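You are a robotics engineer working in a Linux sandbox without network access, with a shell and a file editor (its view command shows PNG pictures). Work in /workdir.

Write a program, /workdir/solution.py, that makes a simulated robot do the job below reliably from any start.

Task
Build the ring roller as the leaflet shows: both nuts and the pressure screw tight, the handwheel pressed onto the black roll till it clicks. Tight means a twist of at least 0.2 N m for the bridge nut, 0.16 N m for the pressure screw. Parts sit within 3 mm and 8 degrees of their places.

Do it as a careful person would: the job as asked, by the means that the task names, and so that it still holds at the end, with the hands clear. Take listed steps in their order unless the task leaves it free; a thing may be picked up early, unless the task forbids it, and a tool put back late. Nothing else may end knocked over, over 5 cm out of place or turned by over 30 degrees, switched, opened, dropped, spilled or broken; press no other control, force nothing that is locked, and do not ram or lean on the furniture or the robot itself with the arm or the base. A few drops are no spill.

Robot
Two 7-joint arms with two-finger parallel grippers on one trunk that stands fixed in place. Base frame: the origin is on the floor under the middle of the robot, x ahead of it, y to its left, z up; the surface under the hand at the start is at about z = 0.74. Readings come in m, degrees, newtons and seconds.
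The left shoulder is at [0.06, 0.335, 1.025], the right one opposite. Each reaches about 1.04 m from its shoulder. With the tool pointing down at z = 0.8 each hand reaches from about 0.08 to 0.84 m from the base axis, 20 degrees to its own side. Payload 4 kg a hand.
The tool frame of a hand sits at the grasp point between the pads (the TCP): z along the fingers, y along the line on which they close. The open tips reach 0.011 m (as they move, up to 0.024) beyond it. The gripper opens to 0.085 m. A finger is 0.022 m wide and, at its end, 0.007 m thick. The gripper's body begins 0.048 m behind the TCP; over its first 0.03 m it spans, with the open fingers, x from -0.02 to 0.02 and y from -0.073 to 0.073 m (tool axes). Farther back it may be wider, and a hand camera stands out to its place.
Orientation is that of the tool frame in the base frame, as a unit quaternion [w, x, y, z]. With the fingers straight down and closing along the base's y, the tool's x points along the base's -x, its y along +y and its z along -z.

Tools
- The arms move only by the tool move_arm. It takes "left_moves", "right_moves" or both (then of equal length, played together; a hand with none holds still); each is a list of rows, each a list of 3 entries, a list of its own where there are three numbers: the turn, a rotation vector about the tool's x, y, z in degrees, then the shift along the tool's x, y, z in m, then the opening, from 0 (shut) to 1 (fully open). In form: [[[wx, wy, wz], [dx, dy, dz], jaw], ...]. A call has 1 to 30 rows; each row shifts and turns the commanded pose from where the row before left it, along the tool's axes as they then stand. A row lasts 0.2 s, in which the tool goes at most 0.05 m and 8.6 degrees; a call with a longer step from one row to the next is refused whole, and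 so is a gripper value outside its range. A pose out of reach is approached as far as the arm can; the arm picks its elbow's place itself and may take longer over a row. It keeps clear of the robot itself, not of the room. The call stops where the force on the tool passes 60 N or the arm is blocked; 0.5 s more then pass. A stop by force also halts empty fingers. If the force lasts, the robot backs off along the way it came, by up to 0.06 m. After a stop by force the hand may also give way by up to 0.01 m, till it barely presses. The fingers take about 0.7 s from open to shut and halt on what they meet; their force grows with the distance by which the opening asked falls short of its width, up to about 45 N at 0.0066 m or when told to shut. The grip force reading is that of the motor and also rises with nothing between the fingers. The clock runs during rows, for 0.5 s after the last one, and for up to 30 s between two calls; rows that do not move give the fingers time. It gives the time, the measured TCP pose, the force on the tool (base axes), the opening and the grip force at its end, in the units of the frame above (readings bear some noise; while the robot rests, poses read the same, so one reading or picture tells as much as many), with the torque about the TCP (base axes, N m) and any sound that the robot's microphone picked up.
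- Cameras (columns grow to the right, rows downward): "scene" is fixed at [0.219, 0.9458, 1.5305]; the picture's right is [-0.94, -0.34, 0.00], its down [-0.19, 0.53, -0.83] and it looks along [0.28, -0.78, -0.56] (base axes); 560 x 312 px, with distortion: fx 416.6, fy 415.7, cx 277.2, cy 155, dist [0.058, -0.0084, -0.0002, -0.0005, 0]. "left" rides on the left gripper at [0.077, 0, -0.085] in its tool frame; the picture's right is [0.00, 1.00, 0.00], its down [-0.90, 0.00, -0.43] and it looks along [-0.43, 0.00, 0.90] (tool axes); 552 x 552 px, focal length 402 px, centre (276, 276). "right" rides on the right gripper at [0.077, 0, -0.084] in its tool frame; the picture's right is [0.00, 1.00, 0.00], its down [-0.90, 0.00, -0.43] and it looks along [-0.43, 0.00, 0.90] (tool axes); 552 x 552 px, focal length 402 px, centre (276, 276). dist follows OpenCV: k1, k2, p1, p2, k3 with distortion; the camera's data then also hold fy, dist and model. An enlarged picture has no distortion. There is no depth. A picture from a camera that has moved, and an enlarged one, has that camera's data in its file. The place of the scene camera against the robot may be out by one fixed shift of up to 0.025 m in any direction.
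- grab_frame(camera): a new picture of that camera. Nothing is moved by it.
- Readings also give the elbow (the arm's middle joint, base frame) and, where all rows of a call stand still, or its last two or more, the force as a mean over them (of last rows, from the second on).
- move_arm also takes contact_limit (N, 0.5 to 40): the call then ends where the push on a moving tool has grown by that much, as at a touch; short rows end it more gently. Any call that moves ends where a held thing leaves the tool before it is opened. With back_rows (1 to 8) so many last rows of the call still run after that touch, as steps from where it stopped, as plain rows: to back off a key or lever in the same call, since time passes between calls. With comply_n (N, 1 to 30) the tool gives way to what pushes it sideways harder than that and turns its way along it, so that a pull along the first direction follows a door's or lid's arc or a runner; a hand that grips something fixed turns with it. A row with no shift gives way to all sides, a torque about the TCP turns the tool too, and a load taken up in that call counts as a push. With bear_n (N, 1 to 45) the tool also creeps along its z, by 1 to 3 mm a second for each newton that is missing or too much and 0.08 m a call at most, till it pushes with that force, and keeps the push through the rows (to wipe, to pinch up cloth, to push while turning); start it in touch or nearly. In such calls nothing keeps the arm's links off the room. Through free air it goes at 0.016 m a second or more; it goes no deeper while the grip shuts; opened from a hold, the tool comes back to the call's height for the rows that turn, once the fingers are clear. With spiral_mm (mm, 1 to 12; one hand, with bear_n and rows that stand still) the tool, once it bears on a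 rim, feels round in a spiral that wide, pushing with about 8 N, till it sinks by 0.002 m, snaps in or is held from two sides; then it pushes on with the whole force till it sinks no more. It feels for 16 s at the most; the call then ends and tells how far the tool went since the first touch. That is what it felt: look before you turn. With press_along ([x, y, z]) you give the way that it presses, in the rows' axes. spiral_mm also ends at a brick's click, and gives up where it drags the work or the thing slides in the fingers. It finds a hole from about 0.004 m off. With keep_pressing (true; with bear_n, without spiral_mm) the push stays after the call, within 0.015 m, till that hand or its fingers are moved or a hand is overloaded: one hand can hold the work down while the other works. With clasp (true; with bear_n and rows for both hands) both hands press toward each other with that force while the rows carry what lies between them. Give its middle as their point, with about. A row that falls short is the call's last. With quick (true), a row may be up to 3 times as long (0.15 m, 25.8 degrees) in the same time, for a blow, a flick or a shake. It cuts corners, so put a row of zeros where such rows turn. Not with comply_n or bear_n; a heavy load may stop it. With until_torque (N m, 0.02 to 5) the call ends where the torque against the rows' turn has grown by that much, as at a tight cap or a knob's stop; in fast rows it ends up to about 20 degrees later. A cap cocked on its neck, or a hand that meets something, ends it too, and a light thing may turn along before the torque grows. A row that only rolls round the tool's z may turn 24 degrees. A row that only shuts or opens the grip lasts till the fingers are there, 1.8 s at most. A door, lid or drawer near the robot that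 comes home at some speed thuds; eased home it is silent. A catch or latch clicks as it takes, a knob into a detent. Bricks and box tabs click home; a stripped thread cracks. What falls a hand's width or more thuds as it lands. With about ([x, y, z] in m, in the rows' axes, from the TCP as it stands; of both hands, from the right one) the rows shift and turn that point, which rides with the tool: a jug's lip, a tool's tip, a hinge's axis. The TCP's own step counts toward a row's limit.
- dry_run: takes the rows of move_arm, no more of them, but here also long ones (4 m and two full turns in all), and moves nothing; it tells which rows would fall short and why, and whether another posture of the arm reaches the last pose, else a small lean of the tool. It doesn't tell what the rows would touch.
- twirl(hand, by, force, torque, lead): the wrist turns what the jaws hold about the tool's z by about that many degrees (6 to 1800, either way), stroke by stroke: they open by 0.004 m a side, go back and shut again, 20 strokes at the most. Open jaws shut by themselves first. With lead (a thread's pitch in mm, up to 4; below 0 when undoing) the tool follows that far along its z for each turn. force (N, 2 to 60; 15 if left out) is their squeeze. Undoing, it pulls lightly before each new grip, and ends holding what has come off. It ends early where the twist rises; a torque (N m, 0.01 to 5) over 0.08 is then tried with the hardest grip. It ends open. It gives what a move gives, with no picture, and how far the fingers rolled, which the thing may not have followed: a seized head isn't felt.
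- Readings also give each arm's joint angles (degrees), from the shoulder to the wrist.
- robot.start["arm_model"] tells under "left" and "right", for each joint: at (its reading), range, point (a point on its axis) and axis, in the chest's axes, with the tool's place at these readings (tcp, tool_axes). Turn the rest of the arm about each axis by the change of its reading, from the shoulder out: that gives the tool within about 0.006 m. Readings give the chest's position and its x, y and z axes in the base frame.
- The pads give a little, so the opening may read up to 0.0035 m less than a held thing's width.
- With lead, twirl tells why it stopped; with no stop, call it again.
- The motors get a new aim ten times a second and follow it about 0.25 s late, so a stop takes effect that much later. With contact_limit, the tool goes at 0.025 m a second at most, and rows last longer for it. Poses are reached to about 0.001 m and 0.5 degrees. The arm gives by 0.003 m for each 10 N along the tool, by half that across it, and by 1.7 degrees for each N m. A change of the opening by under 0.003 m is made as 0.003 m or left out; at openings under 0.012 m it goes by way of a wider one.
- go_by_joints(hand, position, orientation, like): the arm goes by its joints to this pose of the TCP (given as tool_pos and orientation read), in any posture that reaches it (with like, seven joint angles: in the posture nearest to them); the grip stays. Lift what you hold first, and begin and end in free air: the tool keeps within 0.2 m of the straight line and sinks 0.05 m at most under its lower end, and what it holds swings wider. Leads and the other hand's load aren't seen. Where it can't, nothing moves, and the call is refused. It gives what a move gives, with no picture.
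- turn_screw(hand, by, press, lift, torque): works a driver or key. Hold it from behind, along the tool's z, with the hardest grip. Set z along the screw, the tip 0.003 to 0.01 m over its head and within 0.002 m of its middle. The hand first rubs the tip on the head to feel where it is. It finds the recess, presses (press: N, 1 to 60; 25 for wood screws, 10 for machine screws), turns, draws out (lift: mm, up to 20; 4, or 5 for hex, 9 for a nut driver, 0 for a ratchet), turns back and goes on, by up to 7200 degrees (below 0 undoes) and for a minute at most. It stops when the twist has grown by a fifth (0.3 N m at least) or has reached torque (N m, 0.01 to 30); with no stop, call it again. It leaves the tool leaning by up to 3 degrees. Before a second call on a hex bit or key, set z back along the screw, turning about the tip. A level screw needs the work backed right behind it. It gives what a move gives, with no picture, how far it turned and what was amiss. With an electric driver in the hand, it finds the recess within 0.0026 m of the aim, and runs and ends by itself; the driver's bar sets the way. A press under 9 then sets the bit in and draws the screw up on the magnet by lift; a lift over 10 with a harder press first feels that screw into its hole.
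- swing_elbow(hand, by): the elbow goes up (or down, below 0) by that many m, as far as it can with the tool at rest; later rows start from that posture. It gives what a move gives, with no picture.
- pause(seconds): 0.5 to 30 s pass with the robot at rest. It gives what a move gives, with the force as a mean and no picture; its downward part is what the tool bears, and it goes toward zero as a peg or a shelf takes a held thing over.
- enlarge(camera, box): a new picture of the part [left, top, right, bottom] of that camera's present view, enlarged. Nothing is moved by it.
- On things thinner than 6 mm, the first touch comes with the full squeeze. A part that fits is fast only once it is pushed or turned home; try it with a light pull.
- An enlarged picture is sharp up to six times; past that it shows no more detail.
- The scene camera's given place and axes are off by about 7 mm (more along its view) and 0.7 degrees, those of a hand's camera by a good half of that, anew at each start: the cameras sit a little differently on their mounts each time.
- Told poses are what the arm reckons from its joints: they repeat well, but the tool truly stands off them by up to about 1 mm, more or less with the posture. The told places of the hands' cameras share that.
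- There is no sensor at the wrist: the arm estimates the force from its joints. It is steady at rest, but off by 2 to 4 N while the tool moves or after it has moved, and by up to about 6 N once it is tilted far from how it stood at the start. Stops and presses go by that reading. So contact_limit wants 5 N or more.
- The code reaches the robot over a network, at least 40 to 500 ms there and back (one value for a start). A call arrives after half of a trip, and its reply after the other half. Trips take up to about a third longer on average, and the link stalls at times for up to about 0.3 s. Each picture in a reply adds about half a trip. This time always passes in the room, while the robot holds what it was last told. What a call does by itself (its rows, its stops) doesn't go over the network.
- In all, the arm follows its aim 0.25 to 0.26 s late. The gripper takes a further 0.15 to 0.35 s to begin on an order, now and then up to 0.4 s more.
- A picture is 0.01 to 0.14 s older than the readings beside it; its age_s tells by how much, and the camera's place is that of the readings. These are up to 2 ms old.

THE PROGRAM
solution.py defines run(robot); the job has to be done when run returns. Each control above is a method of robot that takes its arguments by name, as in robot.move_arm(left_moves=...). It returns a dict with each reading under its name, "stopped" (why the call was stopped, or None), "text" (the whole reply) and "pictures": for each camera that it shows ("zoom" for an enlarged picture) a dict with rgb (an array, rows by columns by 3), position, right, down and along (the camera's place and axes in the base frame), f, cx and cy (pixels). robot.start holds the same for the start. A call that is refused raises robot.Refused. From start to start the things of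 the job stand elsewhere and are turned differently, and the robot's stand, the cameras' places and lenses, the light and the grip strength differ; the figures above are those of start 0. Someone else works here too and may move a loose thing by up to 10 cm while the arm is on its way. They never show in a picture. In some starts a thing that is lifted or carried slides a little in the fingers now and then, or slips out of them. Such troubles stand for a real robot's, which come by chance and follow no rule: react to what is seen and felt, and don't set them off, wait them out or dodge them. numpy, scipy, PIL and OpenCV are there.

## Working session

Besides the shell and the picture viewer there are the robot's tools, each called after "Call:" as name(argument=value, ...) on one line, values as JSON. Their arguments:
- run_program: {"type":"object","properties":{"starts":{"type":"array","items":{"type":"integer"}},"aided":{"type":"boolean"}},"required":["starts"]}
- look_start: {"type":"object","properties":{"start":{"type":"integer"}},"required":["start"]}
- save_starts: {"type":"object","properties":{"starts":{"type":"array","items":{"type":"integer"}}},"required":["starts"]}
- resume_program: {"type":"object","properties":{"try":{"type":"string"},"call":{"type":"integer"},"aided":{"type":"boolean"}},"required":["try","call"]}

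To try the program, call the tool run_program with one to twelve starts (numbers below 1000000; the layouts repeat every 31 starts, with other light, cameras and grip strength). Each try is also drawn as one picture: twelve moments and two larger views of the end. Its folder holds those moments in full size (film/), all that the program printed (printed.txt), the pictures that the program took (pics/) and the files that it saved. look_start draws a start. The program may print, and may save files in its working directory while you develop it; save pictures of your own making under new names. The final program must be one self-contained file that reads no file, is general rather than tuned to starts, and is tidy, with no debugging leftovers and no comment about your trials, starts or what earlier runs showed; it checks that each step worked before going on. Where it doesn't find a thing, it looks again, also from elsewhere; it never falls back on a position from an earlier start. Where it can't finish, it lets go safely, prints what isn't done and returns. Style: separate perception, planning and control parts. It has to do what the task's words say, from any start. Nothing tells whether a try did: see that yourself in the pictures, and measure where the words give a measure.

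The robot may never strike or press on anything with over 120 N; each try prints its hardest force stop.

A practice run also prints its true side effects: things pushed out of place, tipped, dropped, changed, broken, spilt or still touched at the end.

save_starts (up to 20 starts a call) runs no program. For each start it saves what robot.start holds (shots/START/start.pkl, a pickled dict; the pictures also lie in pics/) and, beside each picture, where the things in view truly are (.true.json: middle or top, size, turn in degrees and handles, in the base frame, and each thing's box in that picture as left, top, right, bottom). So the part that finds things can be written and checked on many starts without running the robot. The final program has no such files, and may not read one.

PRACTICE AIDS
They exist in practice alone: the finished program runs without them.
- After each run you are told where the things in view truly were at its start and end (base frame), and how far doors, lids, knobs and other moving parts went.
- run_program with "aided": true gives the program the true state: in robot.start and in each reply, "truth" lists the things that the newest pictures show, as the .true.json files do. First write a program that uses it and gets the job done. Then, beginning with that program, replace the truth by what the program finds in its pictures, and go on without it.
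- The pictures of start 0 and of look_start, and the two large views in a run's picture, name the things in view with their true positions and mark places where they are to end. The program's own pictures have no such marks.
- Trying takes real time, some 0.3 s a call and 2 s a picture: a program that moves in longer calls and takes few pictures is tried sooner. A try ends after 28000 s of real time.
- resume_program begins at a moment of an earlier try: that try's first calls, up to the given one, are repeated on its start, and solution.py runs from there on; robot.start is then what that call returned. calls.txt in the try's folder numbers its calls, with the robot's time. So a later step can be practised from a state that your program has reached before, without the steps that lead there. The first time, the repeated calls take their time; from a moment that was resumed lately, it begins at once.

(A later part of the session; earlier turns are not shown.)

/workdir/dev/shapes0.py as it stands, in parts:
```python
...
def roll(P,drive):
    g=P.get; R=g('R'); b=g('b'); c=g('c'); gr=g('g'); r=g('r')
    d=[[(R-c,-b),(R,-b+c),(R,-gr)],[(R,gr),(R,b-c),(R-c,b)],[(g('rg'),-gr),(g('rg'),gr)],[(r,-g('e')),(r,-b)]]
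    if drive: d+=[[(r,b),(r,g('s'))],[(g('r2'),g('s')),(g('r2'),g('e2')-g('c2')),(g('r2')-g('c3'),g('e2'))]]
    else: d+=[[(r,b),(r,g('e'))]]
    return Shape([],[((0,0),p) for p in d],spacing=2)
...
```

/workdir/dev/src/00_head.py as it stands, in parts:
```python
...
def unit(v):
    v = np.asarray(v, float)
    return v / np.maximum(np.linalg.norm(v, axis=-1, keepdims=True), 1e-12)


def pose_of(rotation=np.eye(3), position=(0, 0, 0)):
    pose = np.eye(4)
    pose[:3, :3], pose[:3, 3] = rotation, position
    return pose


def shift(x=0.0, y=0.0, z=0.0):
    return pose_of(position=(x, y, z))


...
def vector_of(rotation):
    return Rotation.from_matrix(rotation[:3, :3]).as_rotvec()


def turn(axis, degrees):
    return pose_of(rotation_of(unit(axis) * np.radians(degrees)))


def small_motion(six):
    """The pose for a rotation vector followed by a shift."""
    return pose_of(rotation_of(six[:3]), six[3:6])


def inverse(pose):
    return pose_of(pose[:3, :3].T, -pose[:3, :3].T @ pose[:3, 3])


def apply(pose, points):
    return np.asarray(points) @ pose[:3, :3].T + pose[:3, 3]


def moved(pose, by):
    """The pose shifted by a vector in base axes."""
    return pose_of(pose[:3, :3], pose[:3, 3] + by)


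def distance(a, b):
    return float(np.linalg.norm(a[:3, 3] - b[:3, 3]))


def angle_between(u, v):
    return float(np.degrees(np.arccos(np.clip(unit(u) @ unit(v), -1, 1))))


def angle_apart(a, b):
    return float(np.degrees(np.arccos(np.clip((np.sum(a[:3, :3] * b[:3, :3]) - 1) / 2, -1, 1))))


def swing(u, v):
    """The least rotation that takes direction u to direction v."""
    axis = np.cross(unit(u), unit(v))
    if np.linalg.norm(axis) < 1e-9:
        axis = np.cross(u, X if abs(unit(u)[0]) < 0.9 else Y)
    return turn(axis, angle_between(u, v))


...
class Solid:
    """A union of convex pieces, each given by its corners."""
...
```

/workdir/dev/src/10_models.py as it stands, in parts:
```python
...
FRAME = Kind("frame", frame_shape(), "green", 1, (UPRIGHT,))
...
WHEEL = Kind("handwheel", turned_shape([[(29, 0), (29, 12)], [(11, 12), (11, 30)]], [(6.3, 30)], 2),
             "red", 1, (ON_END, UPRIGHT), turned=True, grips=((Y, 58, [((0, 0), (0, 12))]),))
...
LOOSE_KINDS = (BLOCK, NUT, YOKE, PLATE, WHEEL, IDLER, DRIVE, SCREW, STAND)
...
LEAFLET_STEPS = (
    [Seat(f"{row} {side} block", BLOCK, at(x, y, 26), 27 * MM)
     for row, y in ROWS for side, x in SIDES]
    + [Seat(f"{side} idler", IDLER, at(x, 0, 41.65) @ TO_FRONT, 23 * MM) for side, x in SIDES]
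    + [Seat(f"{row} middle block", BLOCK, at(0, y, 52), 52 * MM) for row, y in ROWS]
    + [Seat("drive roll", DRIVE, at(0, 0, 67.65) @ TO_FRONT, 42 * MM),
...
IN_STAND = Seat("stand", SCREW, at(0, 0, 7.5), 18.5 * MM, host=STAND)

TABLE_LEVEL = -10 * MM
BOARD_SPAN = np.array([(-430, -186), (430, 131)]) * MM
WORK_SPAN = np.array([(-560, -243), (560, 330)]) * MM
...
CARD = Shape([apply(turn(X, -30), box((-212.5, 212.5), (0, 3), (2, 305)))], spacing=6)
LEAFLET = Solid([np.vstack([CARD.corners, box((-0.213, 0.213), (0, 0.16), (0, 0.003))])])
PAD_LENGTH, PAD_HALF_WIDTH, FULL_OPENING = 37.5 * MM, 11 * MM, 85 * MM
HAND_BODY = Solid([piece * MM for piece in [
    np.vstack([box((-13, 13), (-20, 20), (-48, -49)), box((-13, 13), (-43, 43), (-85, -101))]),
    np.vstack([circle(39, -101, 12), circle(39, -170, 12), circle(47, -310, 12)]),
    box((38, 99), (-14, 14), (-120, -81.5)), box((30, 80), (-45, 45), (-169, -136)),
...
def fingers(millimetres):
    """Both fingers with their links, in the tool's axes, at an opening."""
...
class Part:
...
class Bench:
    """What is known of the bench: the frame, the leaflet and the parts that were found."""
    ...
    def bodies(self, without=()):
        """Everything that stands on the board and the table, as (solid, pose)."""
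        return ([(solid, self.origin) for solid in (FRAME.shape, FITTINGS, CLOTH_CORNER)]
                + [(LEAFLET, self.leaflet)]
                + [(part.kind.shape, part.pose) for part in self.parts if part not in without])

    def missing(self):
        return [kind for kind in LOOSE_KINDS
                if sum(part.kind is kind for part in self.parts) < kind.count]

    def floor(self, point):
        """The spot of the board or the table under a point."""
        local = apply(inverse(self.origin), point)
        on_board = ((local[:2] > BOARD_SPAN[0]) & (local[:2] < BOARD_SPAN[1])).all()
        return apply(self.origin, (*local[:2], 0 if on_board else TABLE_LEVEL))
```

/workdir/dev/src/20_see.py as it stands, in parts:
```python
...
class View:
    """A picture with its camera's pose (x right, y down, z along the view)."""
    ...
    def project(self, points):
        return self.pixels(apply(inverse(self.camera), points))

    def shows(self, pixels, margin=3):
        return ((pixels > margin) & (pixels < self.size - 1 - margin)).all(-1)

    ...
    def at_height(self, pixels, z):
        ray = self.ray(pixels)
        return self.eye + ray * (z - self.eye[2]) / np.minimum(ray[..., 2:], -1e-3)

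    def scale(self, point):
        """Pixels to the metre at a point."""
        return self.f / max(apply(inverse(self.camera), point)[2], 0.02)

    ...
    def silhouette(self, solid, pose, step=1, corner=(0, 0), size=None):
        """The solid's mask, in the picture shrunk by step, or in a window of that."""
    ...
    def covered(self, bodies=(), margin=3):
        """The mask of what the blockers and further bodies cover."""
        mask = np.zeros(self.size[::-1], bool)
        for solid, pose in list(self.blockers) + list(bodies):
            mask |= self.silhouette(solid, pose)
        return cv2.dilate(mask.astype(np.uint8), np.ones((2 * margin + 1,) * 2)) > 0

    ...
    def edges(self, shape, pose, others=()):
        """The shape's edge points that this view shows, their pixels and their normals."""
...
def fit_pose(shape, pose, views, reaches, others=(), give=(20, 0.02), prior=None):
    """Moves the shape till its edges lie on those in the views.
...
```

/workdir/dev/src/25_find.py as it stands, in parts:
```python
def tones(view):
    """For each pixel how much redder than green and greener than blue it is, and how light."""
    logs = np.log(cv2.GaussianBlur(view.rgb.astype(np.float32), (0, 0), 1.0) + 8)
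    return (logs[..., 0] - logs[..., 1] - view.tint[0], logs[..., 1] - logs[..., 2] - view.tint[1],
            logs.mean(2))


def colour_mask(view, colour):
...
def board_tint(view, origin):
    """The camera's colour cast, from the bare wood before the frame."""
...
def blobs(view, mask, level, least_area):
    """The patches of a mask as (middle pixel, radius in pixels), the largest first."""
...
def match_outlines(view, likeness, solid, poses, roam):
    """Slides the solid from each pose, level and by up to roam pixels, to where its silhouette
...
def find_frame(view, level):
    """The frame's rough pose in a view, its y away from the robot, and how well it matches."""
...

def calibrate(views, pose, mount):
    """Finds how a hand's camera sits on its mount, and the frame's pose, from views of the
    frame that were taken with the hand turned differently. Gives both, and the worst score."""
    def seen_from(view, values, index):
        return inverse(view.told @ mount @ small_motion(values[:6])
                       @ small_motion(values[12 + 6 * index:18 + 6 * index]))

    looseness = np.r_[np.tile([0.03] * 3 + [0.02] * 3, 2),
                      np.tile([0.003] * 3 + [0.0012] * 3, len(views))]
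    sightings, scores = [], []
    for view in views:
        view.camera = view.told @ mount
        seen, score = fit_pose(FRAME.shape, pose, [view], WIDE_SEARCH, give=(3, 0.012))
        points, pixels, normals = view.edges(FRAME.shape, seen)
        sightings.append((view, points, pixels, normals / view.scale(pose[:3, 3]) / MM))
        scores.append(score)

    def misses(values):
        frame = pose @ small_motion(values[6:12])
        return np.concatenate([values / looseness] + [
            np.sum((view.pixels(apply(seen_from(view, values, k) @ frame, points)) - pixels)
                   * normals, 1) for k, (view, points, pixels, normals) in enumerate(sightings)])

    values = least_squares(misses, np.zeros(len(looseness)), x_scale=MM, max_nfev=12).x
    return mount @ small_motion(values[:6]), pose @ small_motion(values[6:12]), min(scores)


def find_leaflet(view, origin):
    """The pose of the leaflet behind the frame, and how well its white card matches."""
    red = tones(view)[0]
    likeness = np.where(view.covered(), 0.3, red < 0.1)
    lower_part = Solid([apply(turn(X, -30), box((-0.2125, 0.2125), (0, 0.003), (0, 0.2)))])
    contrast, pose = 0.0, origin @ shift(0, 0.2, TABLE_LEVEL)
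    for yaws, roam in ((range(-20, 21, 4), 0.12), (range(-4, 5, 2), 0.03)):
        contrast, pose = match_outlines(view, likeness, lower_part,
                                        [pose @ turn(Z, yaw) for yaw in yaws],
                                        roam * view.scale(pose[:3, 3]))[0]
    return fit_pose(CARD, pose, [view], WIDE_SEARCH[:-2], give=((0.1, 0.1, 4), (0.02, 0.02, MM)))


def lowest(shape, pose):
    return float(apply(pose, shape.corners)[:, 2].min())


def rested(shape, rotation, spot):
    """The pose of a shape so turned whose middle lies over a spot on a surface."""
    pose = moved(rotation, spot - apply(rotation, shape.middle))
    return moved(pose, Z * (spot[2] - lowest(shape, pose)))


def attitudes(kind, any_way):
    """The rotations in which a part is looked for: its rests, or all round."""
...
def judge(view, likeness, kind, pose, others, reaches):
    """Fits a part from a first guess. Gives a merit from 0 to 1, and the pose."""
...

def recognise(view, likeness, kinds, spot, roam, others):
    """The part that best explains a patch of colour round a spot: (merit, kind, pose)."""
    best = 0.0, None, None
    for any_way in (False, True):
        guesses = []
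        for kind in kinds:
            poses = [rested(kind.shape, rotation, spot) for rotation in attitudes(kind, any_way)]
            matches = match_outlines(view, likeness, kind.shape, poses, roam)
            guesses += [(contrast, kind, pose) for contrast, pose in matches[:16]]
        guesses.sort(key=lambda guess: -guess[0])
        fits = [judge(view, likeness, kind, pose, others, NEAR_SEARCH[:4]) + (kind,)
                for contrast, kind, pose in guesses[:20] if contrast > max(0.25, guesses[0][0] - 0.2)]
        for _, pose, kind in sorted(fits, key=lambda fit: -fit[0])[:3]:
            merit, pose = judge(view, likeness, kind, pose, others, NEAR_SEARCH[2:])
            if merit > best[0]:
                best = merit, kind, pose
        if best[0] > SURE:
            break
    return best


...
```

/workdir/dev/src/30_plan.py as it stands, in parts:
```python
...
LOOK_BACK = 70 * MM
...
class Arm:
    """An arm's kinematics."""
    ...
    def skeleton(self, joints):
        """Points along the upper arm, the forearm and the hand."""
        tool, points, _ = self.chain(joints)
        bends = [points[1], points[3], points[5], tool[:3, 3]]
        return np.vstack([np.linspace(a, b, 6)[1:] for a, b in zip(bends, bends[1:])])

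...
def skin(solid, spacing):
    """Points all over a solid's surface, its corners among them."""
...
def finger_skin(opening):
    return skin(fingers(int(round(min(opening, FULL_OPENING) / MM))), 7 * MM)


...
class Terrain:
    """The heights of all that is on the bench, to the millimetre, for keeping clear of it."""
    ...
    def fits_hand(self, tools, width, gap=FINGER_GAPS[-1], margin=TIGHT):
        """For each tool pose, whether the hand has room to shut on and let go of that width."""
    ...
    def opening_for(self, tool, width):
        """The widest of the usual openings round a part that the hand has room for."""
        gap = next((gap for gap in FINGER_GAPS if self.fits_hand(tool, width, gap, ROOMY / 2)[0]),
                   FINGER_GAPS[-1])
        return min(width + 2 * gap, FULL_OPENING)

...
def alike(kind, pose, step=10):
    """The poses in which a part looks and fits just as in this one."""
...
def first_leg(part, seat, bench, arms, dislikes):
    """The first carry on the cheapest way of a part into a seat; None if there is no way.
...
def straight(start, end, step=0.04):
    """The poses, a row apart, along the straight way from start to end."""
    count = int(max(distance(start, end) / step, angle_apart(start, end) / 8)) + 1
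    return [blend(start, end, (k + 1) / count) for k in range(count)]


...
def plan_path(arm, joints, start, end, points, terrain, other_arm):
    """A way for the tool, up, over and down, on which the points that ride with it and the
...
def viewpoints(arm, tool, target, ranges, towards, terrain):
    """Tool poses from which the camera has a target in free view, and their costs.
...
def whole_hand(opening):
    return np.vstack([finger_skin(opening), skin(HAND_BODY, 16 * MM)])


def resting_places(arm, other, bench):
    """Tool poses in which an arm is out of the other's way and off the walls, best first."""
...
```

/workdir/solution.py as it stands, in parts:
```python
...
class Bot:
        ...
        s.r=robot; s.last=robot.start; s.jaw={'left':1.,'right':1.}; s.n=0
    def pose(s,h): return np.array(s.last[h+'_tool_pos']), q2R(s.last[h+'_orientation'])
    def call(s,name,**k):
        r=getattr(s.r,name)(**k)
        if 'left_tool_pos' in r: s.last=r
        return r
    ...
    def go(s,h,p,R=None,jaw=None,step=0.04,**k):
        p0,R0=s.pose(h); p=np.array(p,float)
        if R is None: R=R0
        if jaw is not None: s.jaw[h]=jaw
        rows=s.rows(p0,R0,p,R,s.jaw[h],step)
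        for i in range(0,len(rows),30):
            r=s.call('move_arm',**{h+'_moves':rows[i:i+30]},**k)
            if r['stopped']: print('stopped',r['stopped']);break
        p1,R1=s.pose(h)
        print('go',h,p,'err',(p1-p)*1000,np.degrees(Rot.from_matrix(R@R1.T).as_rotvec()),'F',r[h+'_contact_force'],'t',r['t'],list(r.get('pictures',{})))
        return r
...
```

```bash
cd /workdir; cat > dev/src/40_hand.py <<'E'


# ======================================================================================
# Control
# ======================================================================================


class Setback(Exception):
    """A move did not go as planned; the job looks again and tries anew."""


class Hand:
    """One arm with its gripper and camera. readings is shared with the other hand."""

    def __init__(self, robot, side, readings):
        self.robot, self.side, self.readings = robot, side, readings
        chest = pose_of(np.transpose(readings["chest axes"]), readings["chest position"])
        self.arm = Arm(readings["arm_model"][side], chest)
        self.lens = View(readings["pictures"][side])
        self.camera = inverse(self.pose) @ self.lens.told
        self.mount, self.tint, self.calibrated = np.eye(4), np.zeros(2), False
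        self.opening, self.resting = FULL_OPENING, False
        self.load, self.grip, self.grip_width = None, None, 0.0

    def reading(self, name):
        return np.array(self.readings[f"{self.side}_{name}"], float)

    @property
    def pose(self):
        rotation = Rotation.from_quat(np.roll(self.reading("orientation"), -1)).as_matrix()
        return pose_of(rotation, self.reading("tool_pos"))

    @property
    def width(self):
        return float(self.reading("width"))

    @property
    def joints(self):
        return np.radians(self.reading("joint angles"))

    def call(self, control, **arguments):
        try:
            reply = getattr(self.robot, control)(**arguments)
        except self.robot.Refused as refusal:
            raise Setback(f"{control} was refused: {refusal}") from refusal
        self.readings.update(reply)
        return reply

    def follow(self, poses, openings=None, **options):
        """Moves through the poses, one a row. Gives the last reply."""
        openings = openings or [self.opening] * len(poses)
        for first in range(0, len(poses), 30):
            rows, last = [], self.pose
            for pose, self.opening in zip(poses[first:first + 30], openings[first:]):
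                step, last = inverse(last) @ pose, pose
                rows.append([np.round(np.degrees(vector_of(step)), 4).tolist(),
                             np.round(step[:3, 3], 6).tolist(),
                             float(np.clip(self.opening / FULL_OPENING, 0, 1))])
            reply = self.call("move_arm", **{f"{self.side}_moves": rows}, **options)
            self.resting = False
            self.check_load(reply)
            if reply["stopped"]:
                break
        return reply

    def check_load(self, reply):
        if self.load and (self.width < self.grip_width - 6 * MM or "left the" in str(reply["stopped"])):
            raise Setback(f"the {self.load.kind.name} slipped out of the fingers")

    def go(self, goal, step=0.04, **options):
        return self.follow(straight(self.pose, goal, step), **options)

    def lift(self, height):
        return self.go(moved(self.pose, height * Z))

    def set_opening(self, opening):
        return self.follow([self.pose], [opening])

    def view(self, around=None):
        """A picture; enlarged to show the points around, if there are any."""
        if around is None:
            view = View(self.call("grab_frame", camera=self.side)["pictures"][self.side])
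        else:
            self.lens.camera = self.pose @ self.camera @ self.mount
            pixels, size = self.lens.project(around), int(self.lens.size.min())
            side = int(np.clip(np.ptp(pixels, axis=0).max(), size / 6, size))
            corner = np.clip((pixels.min(0) + pixels.max(0) - side) / 2, 0, size - side).astype(int)
            view = View(self.call("enlarge", camera=self.side,
                                  box=[*corner.tolist(), *(corner + side).tolist()])["pictures"]["zoom"])
        return self.prepare(view)

    def prepare(self, view):
        """Tells a view of this camera how the camera sits, and that the hand is in its way."""
        view.camera, view.tint = view.told @ self.mount, self.tint
        view.blockers = [(fingers(int(round(min(self.width, FULL_OPENING) / MM))), self.pose),
                         (PALM, self.pose)]
        return view


class Mover:
    """Moves the hands over the bench, one at a time, clear of everything on it."""

    def __init__(self, hands, bench):
        self.hands, self.bench = hands, bench

    def other(self, hand):
        return self.hands[hand is self.hands[0]]

    def travel(self, hand, goal, opening=None):
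        self.rest(self.other(hand))
        if not self._reach(hand, [goal], opening):
            raise Setback(f"the {hand.side} arm has no clear way")

    def rest(self, hand):
        if not hand.resting:
            hand.resting = self._reach(hand, resting_places(hand.arm, self.other(hand).arm, self.bench))

    def _reach(self, hand, goals, opening=None):
        """Goes to the first of the goals to which there is a way."""
        opening = hand.opening if opening is None else opening
        terrain, other = Terrain(self.bench, [hand.load]), self.other(hand)
        points = [whole_hand(max(opening, hand.width))]
        if hand.load:
            points.append(apply(hand.grip, skin(hand.load.kind.shape, 7 * MM)))
        for attempt in range(2):
            for goal in goals:
                path = plan_path(hand.arm, hand.joints, hand.pose, goal, np.vstack(points), terrain,
                                 other.arm.skeleton(other.joints))
                if path:
                    wait = len(path) // 3
                    reply = hand.follow(path, [hand.opening] * wait + [opening] * (len(path) - wait))
                    if reply["stopped"] or distance(hand.pose, goal) > 0.02:
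                        raise Setback(f"the {hand.side} arm fell short: {reply['stopped']}")
                    return True
            if attempt == 0:
                hand.call("swing_elbow", hand=hand.side, by=0.25)
        return False


class Scout:
    """Looks for things with the hands' cameras, and keeps the bench up to date."""

    def __init__(self, mover):
        self.mover, self.hands, self.bench = mover, mover.hands, mover.bench

    def aim(self, target, ranges, towards=-Z, hands=None, unlike=()):
        """Brings a camera to bear on a target, with the hand turned unlike the given poses."""
        terrain, options = Terrain(self.bench), []
        for hand in hands or self.hands:
            tools, costs = viewpoints(hand.arm, hand.pose, target, ranges, towards, terrain)
            for pose in unlike:
                costs += 12 * np.exp(np.sum(tools[:, :3, :3] * pose[:3, :3], (1, 2)) - 3)
                costs += 3 * np.exp(8 * (tools[:, :3, 2] @ pose[:3, 2] - 1))
            options += [(costs[k] + 2 * hand.resting, hand, tools[k]) for k in np.argsort(costs)[:4]]
        for _, hand, tool in sorted(options, key=lambda option: option[0]):
            if not unlike:
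                self.calibrate(hand)
            try:
                self.mover.travel(hand, tool, FULL_OPENING)
                return hand
            except Setback:
                continue
        return None

    def calibrate(self, hand):
        """Finds how a hand's camera sits, the first time that it is needed."""
        if hand.calibrated:
            return
        origin, views, poses = self.bench.origin, [], [np.zeros((4, 4))]
        first = not self.mover.other(hand).calibrated
        for _ in range(8):
            if not self.aim(apply(origin, (0, 0, 0.04)), (0.3, 0.37, 0.45),
                            apply(origin, (0, 0.4, -1)) - origin[:3, 3], [hand], poses):
                break
            poses.append(hand.pose)
            view = hand.view(apply(origin, FRAME.shape.corners * 1.3) if views else None)
            if not views:
                hand.tint = view.tint = board_tint(view, origin)
                contrast, rough = find_frame(view, origin[2, 3])
                if first and contrast > SURE:
                    origin = rough
            seen, score = fit_pose(FRAME.shape, origin, [view], WIDE_SEARCH, give=(3, 0.012))
            if score > LIKELY:
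                origin = origin if views else seen
                views.append(view)
            if len(views) == 4:
                hand.mount, pose = calibrate(views, origin)
                hand.calibrated = True
                if first:
                    self.bench.origin = moved(swing(pose[:3, 2], Z) @ pose_of(pose[:3, :3]), pose[:3, 3])
                return
        raise Setback(f"the {hand.side} camera did not get a good look at the frame")

    def find_leaflet(self):
        for aside in (0, 0.5, -0.5):
            origin = self.bench.origin
            hand = self.aim(apply(origin, (0, 0.17, 0.02)), (0.45, 0.55), origin[:3, :3] @ (aside, 1, -1.2))
            if hand:
                pose, score = find_leaflet(hand.view(), self.bench)
                if score > LIKELY:
                    self.bench.leaflet = pose
                    return

    def search(self, near):
        """Looks over the bench, outward from a point, till every part is accounted for."""
        bench = self.bench
        grid = itertools.product(*(np.arange(low + 0.015, high, 0.03) for low, high in WORK_SPAN.T))
        cells = np.array([bench.floor(apply(bench.origin, (x, y, 0))) + 0.012 * Z for x, y in grid])
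        cells = cells[LEAFLET.gap(apply(inverse(bench.leaflet), cells)) > 0.005]
        for towards in ((0, 0.1, -1), (0.6, 0.5, -1), (-0.6, 0.3, -1)):
            unseen, last = cells, near
            while bench.missing() and len(unseen):
                crowd = (cdist(unseen, unseen) < 0.14).sum(1) / 60
                last = unseen[np.argmax(crowd - np.linalg.norm(unseen - last, axis=1)
                                        - np.linalg.norm(unseen - near, axis=1))]
                unseen = unseen[np.linalg.norm(unseen - last, axis=1) > 0.07]
                hand = self.aim(last, (0.36, 0.3, 0.45), bench.origin[:3, :3] @ towards)
                if hand:
                    view = hand.view()
                    self.take_stock(hand, view)
                    unseen = unseen[~in_free_view(view, unseen)]

    def take_stock(self, hand, view):
        """Forgets the loose parts that are gone from a view, and notes those new in it."""
        bench = self.bench
        bench.parts = [part for part in bench.parts if part.seat or not is_gone(view, bench, part)]
        for colour, point, radius in strange_patches(view, bench):
            if in_free_view(view, point[None])[0] and any(kind.colour == colour for kind in bench.missing()):
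                self.identify(hand.view(point + (radius + 0.014) * np.vstack([np.eye(3), -np.eye(3)])),
                              colour, point, radius)

    def identify(self, view, colour, point, radius):
        """Notes the parts that make up a patch of colour."""
        bench, kinds = self.bench, [kind for kind in LOOSE_KINDS if kind.colour == colour]
        for _ in range(3):
            merit, kind, pose = recognise(view, bench, kinds, point, radius)
            if merit < (LIKELY if kind in bench.missing() else SURE):
                return
            if kind not in bench.missing():
                loose = [part for part in bench.parts if part.kind is kind and not part.seat]
                if not loose:
                    return
                bench.parts.remove(min(loose, key=lambda part: distance(part.pose, pose)))
            bench.parts.append(Part(kind, pose))
            rest = [patch for patch in strange_patches(view, bench, [colour])
                    if np.linalg.norm(patch[1] - point) < radius]
            if not rest:
                return
            _, point, radius = rest[0]


def find_bench(robot, hands):
    """Finds the frame roughly, bringing the hands closer together if no camera shows it."""
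    level = TABLE_HEIGHT - TABLE_LEVEL
    views = [View(robot.start["pictures"]["scene"])]
    views += [hand.prepare(View(robot.start["pictures"][hand.side])) for hand in hands]
    for attempt in range(6):
        found = [find_frame(view, level) for view in views]
        contrast, pose = max(found[1:] if max(found[1][0], found[2][0]) > SURE else found,
                             key=lambda result: result[0])
        if contrast > SURE:
            return Bench(pose)
        hand, other = hands[attempt % 2], hands[1 - attempt % 2]
        towards = (other.pose[:3, 3] - hand.pose[:3, 3]) * (1, 1, 0)
        step = unit(towards) * np.clip(np.linalg.norm(towards) - 0.35, 0, 0.16)
        hand.go(moved(hand.pose, step + 0.04 * Z))
        views = [View(hand.call("grab_frame", camera="scene")["pictures"]["scene"])]
        views += [each.view() for each in hands]
    raise Setback("the frame is nowhere to be seen")
E
cat > dev/src/50_job.py <<'E'


class Fitter:
    """Picks parts up and puts them in their places."""

    def __init__(self, scout):
        self.scout, self.mover, self.hands, self.bench = scout, scout.mover, scout.hands, scout.bench

    def pick(self, hand, part, leg):
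        """Looks at the part from close by, and takes it if it still lies as planned."""
        planned, terrain = part.pose, Terrain(self.bench, [part])
        opening = terrain.opening_for(leg.tool, leg.width)
        self.scout.calibrate(hand)
        self.mover.travel(hand, leg.tool @ shift(z=-LOOK_BACK), max(opening, 0.05))
        merit, pose = locate(hand.view(surroundings(part, 0.012)), self.bench, part)
        if merit < LIKELY:
            self.bench.parts.remove(part)
            raise Setback(f"the {part.kind.name} is no longer there")
        part.pose = pose
        tool = pose @ inverse(planned) @ leg.tool
        if distance(tool, leg.tool) > 6 * MM or angle_apart(tool, leg.tool) > 7:
            raise Setback(f"the {part.kind.name} lies differently")
        tool = moved(tool, Z * next((rise for rise in np.arange(0, 2.1, 0.5) * MM
                                     if terrain.fits_hand(moved(tool, rise * Z), leg.width)[0]), 0))
        hand.opening = opening
        hand.go(tool @ shift(z=-0.028), step=0.015)
        hand.go(tool @ shift(z=-0.008), step=0.01, contact_limit=10)
        hand.go(tool, contact_limit=8)
        if distance(hand.pose, tool) > 3 * MM:
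            raise Setback(f"the fingers met something beside the {part.kind.name}")
        hand.set_opening(0.0)
        if not -5 * MM < hand.width - leg.width < 3 * MM:
            hand.set_opening(opening)
            raise Setback(f"the fingers did not shut on the {part.kind.name} as planned")
        grip = inverse(hand.pose) @ part.pose
        aimed = inverse(tool) @ part.pose
        hand.load, hand.grip_width = part, hand.width
        hand.grip = moved(aimed, (grip - aimed)[:3, 3] * (1, 0, 1))
        hand.go(moved(hand.pose, 0.025 * Z), step=0.015)

    def sight(self, hand, host, host_pose, spot):
        """Measures how the load sits in the fingers, and gives the pose of the thing that is
        to take it, both from one picture."""
        part = hand.load
        part.pose = hand.pose @ hand.grip
        around = surroundings(part, 0.005)
        if host:
            around = np.vstack([around, spot + box((-0.035, 0.035), (-0.035, 0.035), [0])])
        view = hand.view(around)
        merit, part.pose = locate_in_hand(view, part, hand.pose)
        if merit < LIKELY:
            raise Setback(f"the {part.kind.name} can't be made out in the fingers")
        hand.grip = inverse(hand.pose) @ part.pose
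        if not host:
            return None
        score, pose = locate_host(view, self.bench, host, host_pose)
        if score < LIKELY:
            raise Setback(f"the {host.name} can't be made out")
        return pose

    def put_down(self, hand, target):
        """Sets the load down on the board or in a cradle."""
        part = hand.load
        self.mover.travel(hand, moved(target, 0.03 * Z) @ inverse(hand.grip))
        self.sight(hand, None, None, None)
        tool = target @ inverse(hand.grip)
        hand.go(moved(tool, 6 * MM * Z), step=0.015)
        hand.go(moved(tool, -1.5 * MM * Z), step=0.003, contact_limit=5)
        self.let_go(hand, 0.03)
        part.pose = target

    def let_go(self, hand, rise):
        part, hand.load = hand.load, None
        part.pose = hand.pose @ hand.grip
        hand.set_opening(Terrain(self.bench, [part]).opening_for(hand.pose, hand.grip_width + MM))
        hand.go(moved(hand.pose, rise * Z), step=0.02)

    def line_up(self, hand, tool, way):
        """Creeps along the way up to the tool pose, taking out what the arm is off by."""
        for left in (3, 1.5, 0, 0, 0):
            hand.go(moved(tool, -way * left * MM))
            miss = (hand.pose @ hand.grip - tool @ hand.grip)[:3, 3]
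            if left == 0 and np.linalg.norm(np.cross(miss, way)) < 0.3 * MM:
                return

    def insert(self, hand, seat, target):
        """Brings the load into its seat, or to the start of its thread. Gives its pose when home."""
        part, host = hand.load, self.bench.host(seat)
        place, way = inverse(host) @ target, host[:3, :3] @ seat.way
        goal = seat.depth - 2.5 * MM if seat.pitch or seat.kind is WHEEL else 0.0
        self.mover.travel(hand, moved(target, -way * (seat.depth + 0.01)) @ inverse(hand.grip))
        for attempt in range(5):
            target = self.sight(hand, seat.host, host, target[:3, 3] - way * seat.depth) @ place
            tool = target @ inverse(hand.grip)
            self.line_up(hand, moved(tool, -way * (seat.depth + 2 * MM)), way)
            hand.go(moved(tool, way * (MM - goal)), step=0.004, contact_limit=7)
            short = (tool - hand.pose)[:3, 3] @ way
            if short < goal + 1.2 * MM:
                return target
            hand.go(moved(hand.pose, -way * (seat.depth + 0.008 - short)), step=0.015)
        raise Setback(f"the {part.kind.name} does not go in")

    def carry(self, part, leg):
        hand, seat = self.hands[leg.arm], leg.goal.seat
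        target = leg.end @ inverse(leg.tool) @ part.pose
        self.pick(hand, part, leg)
        if seat is None:
            self.put_down(hand, target)
            return
        target = self.insert(hand, seat, target)
        if seat.pitch:
            self.screw_home(hand, seat, target)
        elif seat.kind is WHEEL:
            self.press_home(hand, seat, target)
        self.let_go(hand, seat.depth + 0.02)
        self.confirm(hand, part, seat, target)

    def confirm(self, hand, part, seat, target):
        """Checks in a picture that a part sits in its seat."""
        part.pose = target
        view = hand.view(surroundings(part, 0.02))
        host = self.bench.host(seat)
        _, seen = locate_host(view, self.bench, seat.host, host)
        seated = seen @ seat.place @ inverse(host @ seat.place) @ target
        merit, part.pose = locate_seated(view, self.bench, part, seated)
        if merit < LIKELY or distance(part.pose, seated) > 2 * MM:
            raise Setback(f"the {part.kind.name} does not sit right")
        part.pose = host @ inverse(seen) @ seated
        part.seat = None if seat is IN_STAND else seat

    def recover(self):
        for hand in self.hands:
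            if hand.load:
                raise RuntimeError("recover with load")
            if not hand.resting:
                hand.lift(0.04)

    def fill(self, seat):
        """Gets a part of the right kind into the seat, by as many carries as it takes."""
        dislikes, near = [], self.bench.origin[:3, 3]
        for _ in range(12):
            try:
                self.scout.search(near)
                loose = [part for part in self.bench.parts if part.kind is seat.kind and not part.seat]
                legs = [(first_leg(part, seat, self.bench, [hand.arm for hand in self.hands], dislikes), part)
                        for part in loose]
                legs = [(leg, part) for leg, part in legs if leg]
                if not legs:
                    raise RuntimeError("no way")
                leg, part = min(legs, key=lambda option: option[0].cost)
                near = part.pose[:3, 3]
                self.carry(part, leg)
                if part.seat is seat:
                    return
            except Setback as setback:
                print(f"{seat.name}: {setback}")
                self.recover()
        raise RuntimeError("gave up")
E
python3 - <<'E'
p='/workdir/dev/src/10_models.py';s=open(p).read()
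s=s.replace('''HAND_BODY = Solid([piece * MM for piece in [
    np.vstack([box((-13, 13), (-20, 20), (-48, -49)), box((-13, 13), (-43, 43), (-85, -101))]),
''','''PALM = Solid([np.vstack([box((-13, 13), (-20, 20), [-48]), box((-13, 13), (-43, 43), (-85, -101))]) * MM])
HAND_BODY = Solid([piece * MM for piece in [
''')
s=s.replace("TABLE_LEVEL = -10 * MM","TABLE_HEIGHT, TABLE_LEVEL = 0.74, -10 * MM")
open(p,'w').write(s)
p='/workdir/dev/src/30_plan.py';s=open(p).read()
s=s.replace('''    return skin(fingers(int(round(min(opening, FULL_OPENING) / MM))), 7 * MM)''','''    millimetres = int(round(min(opening, FULL_OPENING) / MM))
    return np.vstack([skin(fingers(millimetres), 7 * MM), skin(PALM, 7 * MM)])''')
open(p,'w').write(s)
p='/workdir/dev/src/25_find.py';s=open(p).read()
a=s.index('def calibrate');b=s.index('def lowest')
s=s[:a]+'''def calibrate(views, pose):
    """Finds how a hand's camera sits on its mount, and the frame's pose, from views of the
    frame that were taken with the hand turned differently."""
    sightings = []
    for view in views:
        seen, _ = fit_pose(FRAME.shape, pose, [view], WIDE_SEARCH, give=(3, 0.012))
        points, pixels, normals = view.edges(FRAME.shape, seen)
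        sightings.append((view, points, pixels, normals / view.scale(pose[:3, 3]) / MM))
    looseness = np.r_[np.tile([0.03] * 3 + [0.02] * 3, 2),
                      np.tile([0.003] * 3 + [0.0012] * 3, len(views))]

    def misses(values):
        mount, motion, *slacks = (small_motion(six) for six in values.reshape(-1, 6))
        return np.concatenate([values / looseness] + [
            np.sum((view.pixels(apply(inverse(view.told @ mount @ slack) @ pose @ motion, points))
                    - pixels) * normals, 1)
            for slack, (view, points, pixels, normals) in zip(slacks, sightings)])

    values = least_squares(misses, np.zeros(len(looseness)), x_scale=MM, max_nfev=12).x
    return small_motion(values[:6]), pose @ small_motion(values[6:12])


def find_leaflet(view, bench):
    """The pose of the leaflet behind the frame, by its white margin against the table, and
    the share of its edges that were found."""
    frame = [(FRAME.shape, bench.origin)]
    red = np.where(view.covered(frame), np.nan, np.clip(tones(view)[0], 0.04, 0.16))
    rim = np.array([(x, 0, 0) for x in np.linspace(-0.2, 0.2, 30)]
                   + [(x, 0, z) for x in (-0.2, 0.2) for z in np.linspace(0, 0.12, 10)])
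    outward = np.array([-Z] * 30 + [-X] * 10 + [X] * 10)
    rim = rim + 0.0125 * outward * (1, 0, 0)
    inner, outer = (apply(turn(X, -30), rim + by * outward) for by in (-0.007, 0.009))
    shifts = box(np.arange(-0.12, 0.12, 0.005), np.arange(0.12, 0.32, 0.005), [TABLE_LEVEL])
    best = -np.inf, None
    for yaw in range(-20, 21, 2):
        tone = []
        for points in (inner, outer):
            pixels = view.project(apply(bench.origin, apply(turn(Z, yaw), points) + shifts[:, None]))
            columns, rows = np.clip(pixels, 0, view.size - 1).astype(int).transpose(2, 0, 1)
            tone.append(np.where(view.shows(pixels), red[rows, columns], np.nan))
        contrast = np.nansum(tone[1] - tone[0], 1)
        if contrast.max() > best[0]:
            best = contrast.max(), bench.origin @ shift(*shifts[contrast.argmax()]) @ turn(Z, yaw)
    return fit_pose(CARD, best[1], [view], WIDE_SEARCH[2:-2], frame,
                    give=((0.1, 0.1, 3), (0.01, 0.01, 0.2 * MM)))


'''+s[b:]
a=s.index('def recognise')
s=s[:a]+'''def levelled(view, kind, pose, others):
    """The pose fitted anew as one of the part's rests, if it is very near to one."""
    for rest in kind.rests:
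        for variant in alike(kind, pose, 180):
            up = variant[:3, :3] @ rest[2, :3]
            if angle_between(up, Z) < 4:
                middle = apply(pose, kind.shape.middle)
                level = shift(*middle) @ swing(up, Z) @ shift(*-middle) @ pose
                return fit_pose(kind.shape, level, [view], NEAR_SEARCH[-3:], others,
                                give=((0.1, 0.1, 5), 0.005))[0]
    return pose


def likeness_to(view, colour, bench, without=()):
    """How much each pixel looks like a part of that colour that is not yet known."""
    known = [(part.kind.shape, part.pose) for part in bench.parts
             if part.kind.colour == colour and part not in without]
    mask = colour_mask(view, colour)
    return np.where(view.covered(), 0.3, np.where(view.covered(known, 1), 0.3 * mask, mask))


def recognise(view, bench, kinds, point, radius, without=()):
    """The part that best explains a patch of colour round a point: (merit, kind, pose)."""
    likeness, others = likeness_to(view, kinds[0].colour, bench, without), bench.bodies(without)
    roam = (0.6 * radius + 0.008) * view.scale(point)
    best = 0.0, None, None
    for any_way in (False, True):
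        guesses = []
        for kind in kinds:
            poses = [rested(kind.shape, rotation, bench.floor(point))
                     for rotation in attitudes(kind, any_way)]
            matches = match_outlines(view, likeness, kind.shape, poses, roam)
            guesses += [(contrast, kind, pose) for contrast, pose in matches[:16]]
        guesses.sort(key=lambda guess: -guess[0])
        fits = [judge(view, likeness, kind, pose, others, NEAR_SEARCH[:4]) + (kind,)
                for contrast, kind, pose in guesses[:20] if contrast > max(0.25, guesses[0][0] - 0.2)]
        for _, pose, kind in sorted(fits, key=lambda fit: -fit[0])[:3]:
            merit, pose = judge(view, likeness, kind, pose, others, NEAR_SEARCH[2:])
            if merit > best[0]:
                best = merit, kind, levelled(view, kind, pose, others)
        if best[0] > SURE:
            break
    return best


def in_free_view(view, points, room=0.025):
    """Which points the view shows with some room to its border and the fingers."""
    free = np.pad(~view.covered(), 1).astype(np.uint8)
    room_px = cv2.distanceTransform(free, cv2.DIST_L2, 3)[1:-1, 1:-1]
    pixels = view.project(points)
    columns, rows = np.clip(pixels, 0, view.size - 1).astype(int).T
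    ranges = np.linalg.norm(points - view.eye, axis=1)
    return view.shows(pixels) & (room_px[rows, columns] > room * view.f / ranges) & (ranges < 0.65)


def strange_patches(view, bench, colours=("yellow", "red", "grey")):
    """The patches on the bench that no known thing explains: (colour, point, radius)."""
    ground, level = view.ground(bench.origin), bench.origin[2, 3] + 0.012
    free = ((ground > WORK_SPAN[0] + 0.008) & (ground < WORK_SPAN[1])).all(2)
    margin = int(2 * MM * view.scale(view.at_height(view.size / 2, level))) + 1
    patches = []
    for colour in colours:
        known = [(part.kind.shape, part.pose) for part in bench.parts
                 if colour in (part.kind.colour, "grey")] + [(LEAFLET, bench.leaflet)]
        known += [(FRAME.shape, bench.origin)] * (colour == "grey")
        mask = colour_mask(view, colour) & free & ~view.covered(known, margin)
        for middle, radius in blobs(view, mask, level, (12 * MM) ** 2):
            point = view.at_height(middle, level)
            patches.append((colour, point, radius / view.scale(point)))
    return patches


def is_gone(view, bench, part):
    """Whether the view shows a part's place, with no such part in it."""
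    if not in_free_view(view, apply(part.pose, part.kind.shape.middle[None]))[0]:
        return False
    inside = view.silhouette(part.kind.shape, part.pose)
    shown = inside & ~view.covered(bench.bodies([part]), 0)
    return shown.sum() > 0.6 * inside.sum() and colour_mask(view, part.kind.colour)[shown].mean() < 0.3


def surroundings(part, margin):
    """Points round a part, for a picture that shows it with a margin."""
    corners = apply(part.pose, part.kind.shape.corners)
    return corners + margin * unit(corners - corners.mean(0))


def nearest_alike(kind, pose, like):
    """Of the poses in which a part is just as in this one, the one nearest to another."""
    return min(alike(kind, pose, 1), key=lambda variant: angle_apart(variant, like))


def locate(view, bench, part):
    """Where a loose part is now, at or near its known pose: (merit, pose)."""
    likeness, others = likeness_to(view, part.kind.colour, bench, [part]), bench.bodies([part])
    merit, pose = judge(view, likeness, part.kind, part.pose, others, NEAR_SEARCH)
    if merit > SURE:
        return merit, levelled(view, part.kind, pose, others)
    middle = apply(part.pose, part.kind.shape.middle)
    other_merit, _, other = recognise(view, bench, [part.kind], middle, 0.02, [part])
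    if other_merit > merit + 0.02:
        return other_merit, nearest_alike(part.kind, other, part.pose)
    return merit, levelled(view, part.kind, pose, others)


def locate_in_hand(view, part, tool):
    """The pose of a held part, near that expected unless it has slid: (score, pose)."""
    shape = part.kind.shape
    pose, score = fit_pose(shape, part.pose, [view], NEAR_SEARCH[1:], give=(2, 1.2 * MM))
    return score, pose


def locate_host(view, bench, kind, pose):
    """The pose of the frame, or of another thing that takes a part, in a close view."""
    others = [(part.kind.shape, part.pose) for part in bench.parts if part.kind is not kind]
    pose, score = fit_pose(kind.shape, pose, [view], NEAR_SEARCH, others, give=(0.5, 2 * MM))
    return score, pose


def locate_seated(view, bench, part, seated):
    """The pose of a part that should be in its seat: (score, pose)."""
    pose, score = fit_pose(part.kind.shape, seated, [view], NEAR_SEARCH, bench.bodies([part]),
                           give=(2, (0.5 * MM, 0.5 * MM, 3 * MM)))
    return score, pose
'''
open(p,'w').write(s)
E
cat > dev/tail.py <<'E'


# ---------------------------------------------------------------- dev harness (not in the final file)
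import pickle, time, traceback, os
np.set_printoptions(precision=2, suppress=True, linewidth=200)
KINDS = {k.name: k for k in LOOSE_KINDS + (FRAME,)}
SEATS = {s.name: s for s in LEAFLET_STEPS + [IN_STAND]}
class Dev:
    calls = 0; t = 0; t0 = time.time(); n = 0; job = None; truth = None; logf = None
def log(*a):
    if Dev.logf is None: Dev.logf = open('log.txt', 'a')
    print(f'[{Dev.calls} {Dev.t:.0f}s]', *a, file=Dev.logf, flush=True)
class Spy:
    def __init__(s, robot): s.r = robot; s.start = robot.start; s.Refused = robot.Refused
    def __getattr__(s, name):
        def f(**k):
            Dev.calls += 1
            r = getattr(s.r, name)(**k)
            Dev.t = r.get('t', Dev.t)
            if r.get('truth'): Dev.truth = r['truth']
            if 'left_tool_pos' in r:
                h = k.get('hand') or ('left' if 'left_moves' in k else 'right')
                rows = k.get(h + '_moves', [])
                extra = {a: b for a, b in r.items() if not a.startswith(('left_', 'right_', 'chest')) and a not in ('t', 'text', 'pictures', 'stopped', 'truth')}
                log('   ', name, h[0], len(rows), {a: b for a, b in k.items() if 'moves' not in a and a != 'hand'} or '', 'p', r[h + '_tool_pos'], 'F', r[h + '_contact_force'], 'T', r[h + '_wrist_torque'], 'w', r[h + '_width'], r['stopped'] or '', extra or '')
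            return r
        return f
def bench_state(b):
    return dict(origin=b.origin, leaflet=b.leaflet, parts=[(p.kind.name, p.pose, p.seat and p.seat.name) for p in b.parts])
def bench_from(d):
    b = Bench(d['origin']); b.leaflet = d['leaflet']; b.parts = [Part(KINDS[k], p, s and SEATS[s]) for k, p, s in d['parts']]; return b
def checkpoint(job, name):
    hs = [dict(camera=h.camera, mount=h.mount, tint=h.tint, calibrated=h.calibrated, opening=h.opening, resting=h.resting, grip=h.grip, grip_width=h.grip_width,
               load=job.bench.parts.index(h.load) if h.load in job.bench.parts else None) for h in job.hands]
    pickle.dump(dict(start=Dev.start, bench=bench_state(job.bench), hands=hs, calls=Dev.calls, readings={k: v for k, v in job.hands[0].readings.items() if k != 'pictures'}), open(f'ck_{name.replace(" ", "_")}.pkl', 'wb'))
    log('CHECKPOINT', name, 'calls', Dev.calls, f'real {time.time() - Dev.t0:.0f}')
def restore(robot, path):
    d = pickle.load(open(path, 'rb')); Dev.start = d['start']; Dev.calls = d['calls']
    rd = dict(d['start']); hands = [Hand(robot, s, rd) for s in ('left', 'right')]
    rd.update(d['readings']); rd.update({k: v for k, v in robot.start.items() if k != 'pictures'})
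    b = bench_from(d['bench'])
    for h, s in zip(hands, d['hands']):
        h.__dict__.update(s); h.load = None if s['load'] is None else b.parts[s['load']]
    return Fitter(Scout(Mover(hands, b)))
def local(p):
    L = inverse(Dev.job.bench.origin) @ p
    return f'{L[:3, 3] * 1000} z{L[:3, 2]} x{L[:3, 0]}'
def wrap(name, show, cls=None):
    old = getattr(cls, name) if cls else globals()[name]
    def f(*a, **k):
        t = time.time(); r = old(*a, **k)
        m = show(r, *a, **k)
        if m: log(name, m, f'({time.time() - t:.1f}s)')
        return r
    setattr(cls, name, f) if cls else globals().__setitem__(name, f)
def keep_view(v, hand, *a):
    Dev.n = Dev.calls; v.n = Dev.n
    ok, jpg = cv2.imencode('.png', v.rgb)
    pickle.dump(dict(png=jpg, f=v.f, centre=v.centre, told=v.told, camera=v.camera, tint=v.tint, tool=hand.pose, width=hand.width, side=hand.side,
                     bench=Dev.job and bench_state(Dev.job.bench), truth=Dev.truth, load=hand.load and (hand.load.kind.name, hand.grip)), open(f'v{Dev.n:04d}.pkl', 'wb'))
wrap('view', keep_view, Hand)
def vs_truth(kind, pose):
    if not Dev.truth or kind is None: return ''
    T = Dev.truth['things'] if isinstance(Dev.truth, dict) else Dev.truth
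    c = apply(pose, kind.shape.middle); t = min(T, key=lambda t: np.linalg.norm(c - t['centre']))
    return f"| truth {t['name']} d{(c - t['centre']) * 1000} tilt {angle_between(pose[:3, 2], Z):.0f}/{t['tilt']}"
wrap('recognise', lambda r, v, *a: f'v{v.n} {r[0]:.2f} ' + (f'{r[1].name} {local(r[2])} {vs_truth(r[1], r[2])}' if r[1] else ''))
wrap('locate', lambda r, v, b, p: f'v{v.n} {r[0]:.2f} {p.kind.name} moved {(r[1] - p.pose)[:3, 3] * 1000} {angle_apart(r[1], p.pose):.1f}d {vs_truth(p.kind, r[1])}')
wrap('locate_in_hand', lambda r, v, p, T: f'v{v.n} {r[0]:.2f} tool-d {T[:3, :3].T @ (apply(r[1], p.kind.shape.middle) - apply(p.pose, p.kind.shape.middle)) * 1000} {np.degrees(T[:3, :3].T @ vector_of(r[1] @ inverse(p.pose)))}')
wrap('locate_host', lambda r, v, b, k, p: f'v{v.n} {r[0]:.2f} {k.name} d {(inverse(p) @ r[1])[:3, 3] * 1000} {np.degrees(vector_of(inverse(p) @ r[1]))}')
wrap('locate_seated', lambda r, v, b, p, s: f'v{v.n} {r[0]:.2f} d {b.origin[:3, :3].T @ (r[1] - s)[:3, 3] * 1000} {angle_apart(r[1], s):.1f}d')
wrap('calibrate', lambda r, vs, p: f'mount {np.degrees(vector_of(r[0]))} {r[0][:3, 3] * 1000} frame {r[1][:3, 3] * 1000} z {r[1][:3, 2] * 57.3} yaw {np.degrees(np.arctan2(r[1][1, 0], r[1][0, 0])):.2f}')
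wrap('find_leaflet', lambda r, v, b: f'v{v.n} {r[1]:.2f} {local(r[0])}')
wrap('carry', lambda r, s, p, leg: 'done', Fitter)
_pick = Fitter.pick
def pick(s, hand, part, leg):
    log('LEG', part.kind.name, hand.side, f'cost {leg.cost:.1f} w {leg.width * 1000:.0f} from', local(part.pose), 'to', leg.goal.seat.name if leg.goal.seat else local(leg.goal.pose), f'tilts {angle_between(leg.tool[:3, 2], -Z):.0f} {angle_between(leg.end[:3, 2], -Z):.0f}')
    return _pick(s, hand, part, leg)
Fitter.pick = pick
_go = Hand.go
def go(s, goal, *a, **k):
    r = _go(s, goal, *a, **k)
    if Dev.job: log('        off', Dev.job.bench.origin[:3, :3].T @ (s.pose - goal)[:3, 3] * 1000, f'{angle_apart(s.pose, goal):.2f}d')
    return r
Hand.go = go
_print = print
def print(*a, **k):
    if 'file' not in k: log('PRINT', *a)
    _print(*a, **k)
def begin(robot):
    Dev.start = robot.start
    rd = dict(robot.start); hands = [Hand(robot, s, rd) for s in ('left', 'right')]
    Dev.job = job = Fitter(Scout(Mover(hands, find_bench(robot, hands))))
    job.scout.calibrate(min(hands, key=lambda h: np.linalg.norm(h.arm.shoulder - job.bench.origin[:3, 3])))
    job.scout.find_leaflet()
    return job
E
cat > dev/build.sh <<'E'
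#!/bin/bash
# usage: build.sh [main-file]  -> solution.py = src + dev tail + main ; no argument: final file
cd /workdir
if [ -z "$1" ]; then cat dev/src/*.py > solution.py; else cat dev/src/*.py dev/tail.py "$1" > solution.py; fi
python3 -c "compile(open('solution.py').read(),'s','exec')" && wc -l solution.py
E
chmod +x dev/build.sh
cat > dev/main_survey.py <<'E'
def run(robot):
    robot = Spy(robot)
    try:
        job = begin(robot)
        job.scout.search(job.bench.origin[:3, 3])
        checkpoint(job, 'survey')
        print('missing', [k.name for k in job.bench.missing()], 't', Dev.t, 'real', round(time.time() - Dev.t0))
    except Exception:
        print(traceback.format_exc()[-900:])
E
dev/build.sh dev/main_survey.py
```

```text
1879 solution.py
```

Call:
run_program(starts=[0], aided=true)

```text
start 0: the program ran to its end; ended at 83 s after 45 calls; force stops 0; side effects: none; picture: runs/008_start0/film.png
truly, at the start (base frame, m): bearing block middle [0.701, -0.031, 0.76], turned 165.0 degrees; bearing block middle [0.482, 0.045, 0.76], turned 115.0 degrees; bearing block middle [0.764, 0.094, 0.749], turned 109.0 degrees; bearing block middle [0.618, 0.092, 0.76], turned 11.0 degrees; bearing block middle [0.687, 0.132, 0.76], turned -90.0 degrees; bearing block middle [0.531, 0.065, 0.76], turned 121.0 degrees; idler roll middle [0.659, -0.352, 0.774], turned -90.0 degrees; idler roll middle [0.659, -0.432, 0.774], turned -90.0 degrees; drive roll middle [0.65, -0.512, 0.774], turned -90.0 degrees; pressure yoke middle [0.406, 0.027, 0.76], turned -112.0 degrees; bridge plate middle [0.434, 0.167, 0.758], turned 93.0 degrees; bridge nut middle [0.575, 0.262, 0.761], turned 17.0 degrees; bridge nut middle [0.526, 0.195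, 0.761], turned -27.0 degrees; handwheel middle [0.51, -0.527, 0.779], turned -90.0 degrees; screw stand middle [0.504, -0.351, 0.763], turned -90.0 degrees; roller frame middle [0.6, -0.157, 0.813], turned -90.0 degrees
truly, at the end (base frame, m): bearing block middle [0.701, -0.031, 0.76], turned 165.0 degrees; bearing block middle [0.482, 0.045, 0.76], turned 115.0 degrees; bearing block middle [0.764, 0.094, 0.749], turned 109.0 degrees; bearing block middle [0.618, 0.092, 0.76], turned 11.0 degrees; bearing block middle [0.687, 0.132, 0.76], turned -90.0 degrees; bearing block middle [0.531, 0.065, 0.76], turned 121.0 degrees; idler roll middle [0.659, -0.432, 0.774], turned -90.0 degrees; drive roll middle [0.65, -0.512, 0.774], turned -90.0 degrees; pressure yoke middle [0.406, 0.027, 0.76], turned -112.0 degrees; bridge plate middle [0.434, 0.167, 0.758], turned 93.0 degrees; bridge nut middle [0.575, 0.262, 0.761], turned 17.0 degrees; bridge nut middle [0.526, 0.195, 0.761], turned -27.0 degrees; handwheel middle [0.51, -0.527, 0.779], turned -90.0 degrees; screw stand middle [0.504, -0.351, 0.763], turned -90.0 degrees; roller frame middle [0.6, -0.157, 0.813], turned -90.0 degrees; roller kitting board middle [0.575, -0.157, 0.758], turned -90.0 degrees
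missing [] t 81.7 real 128
```

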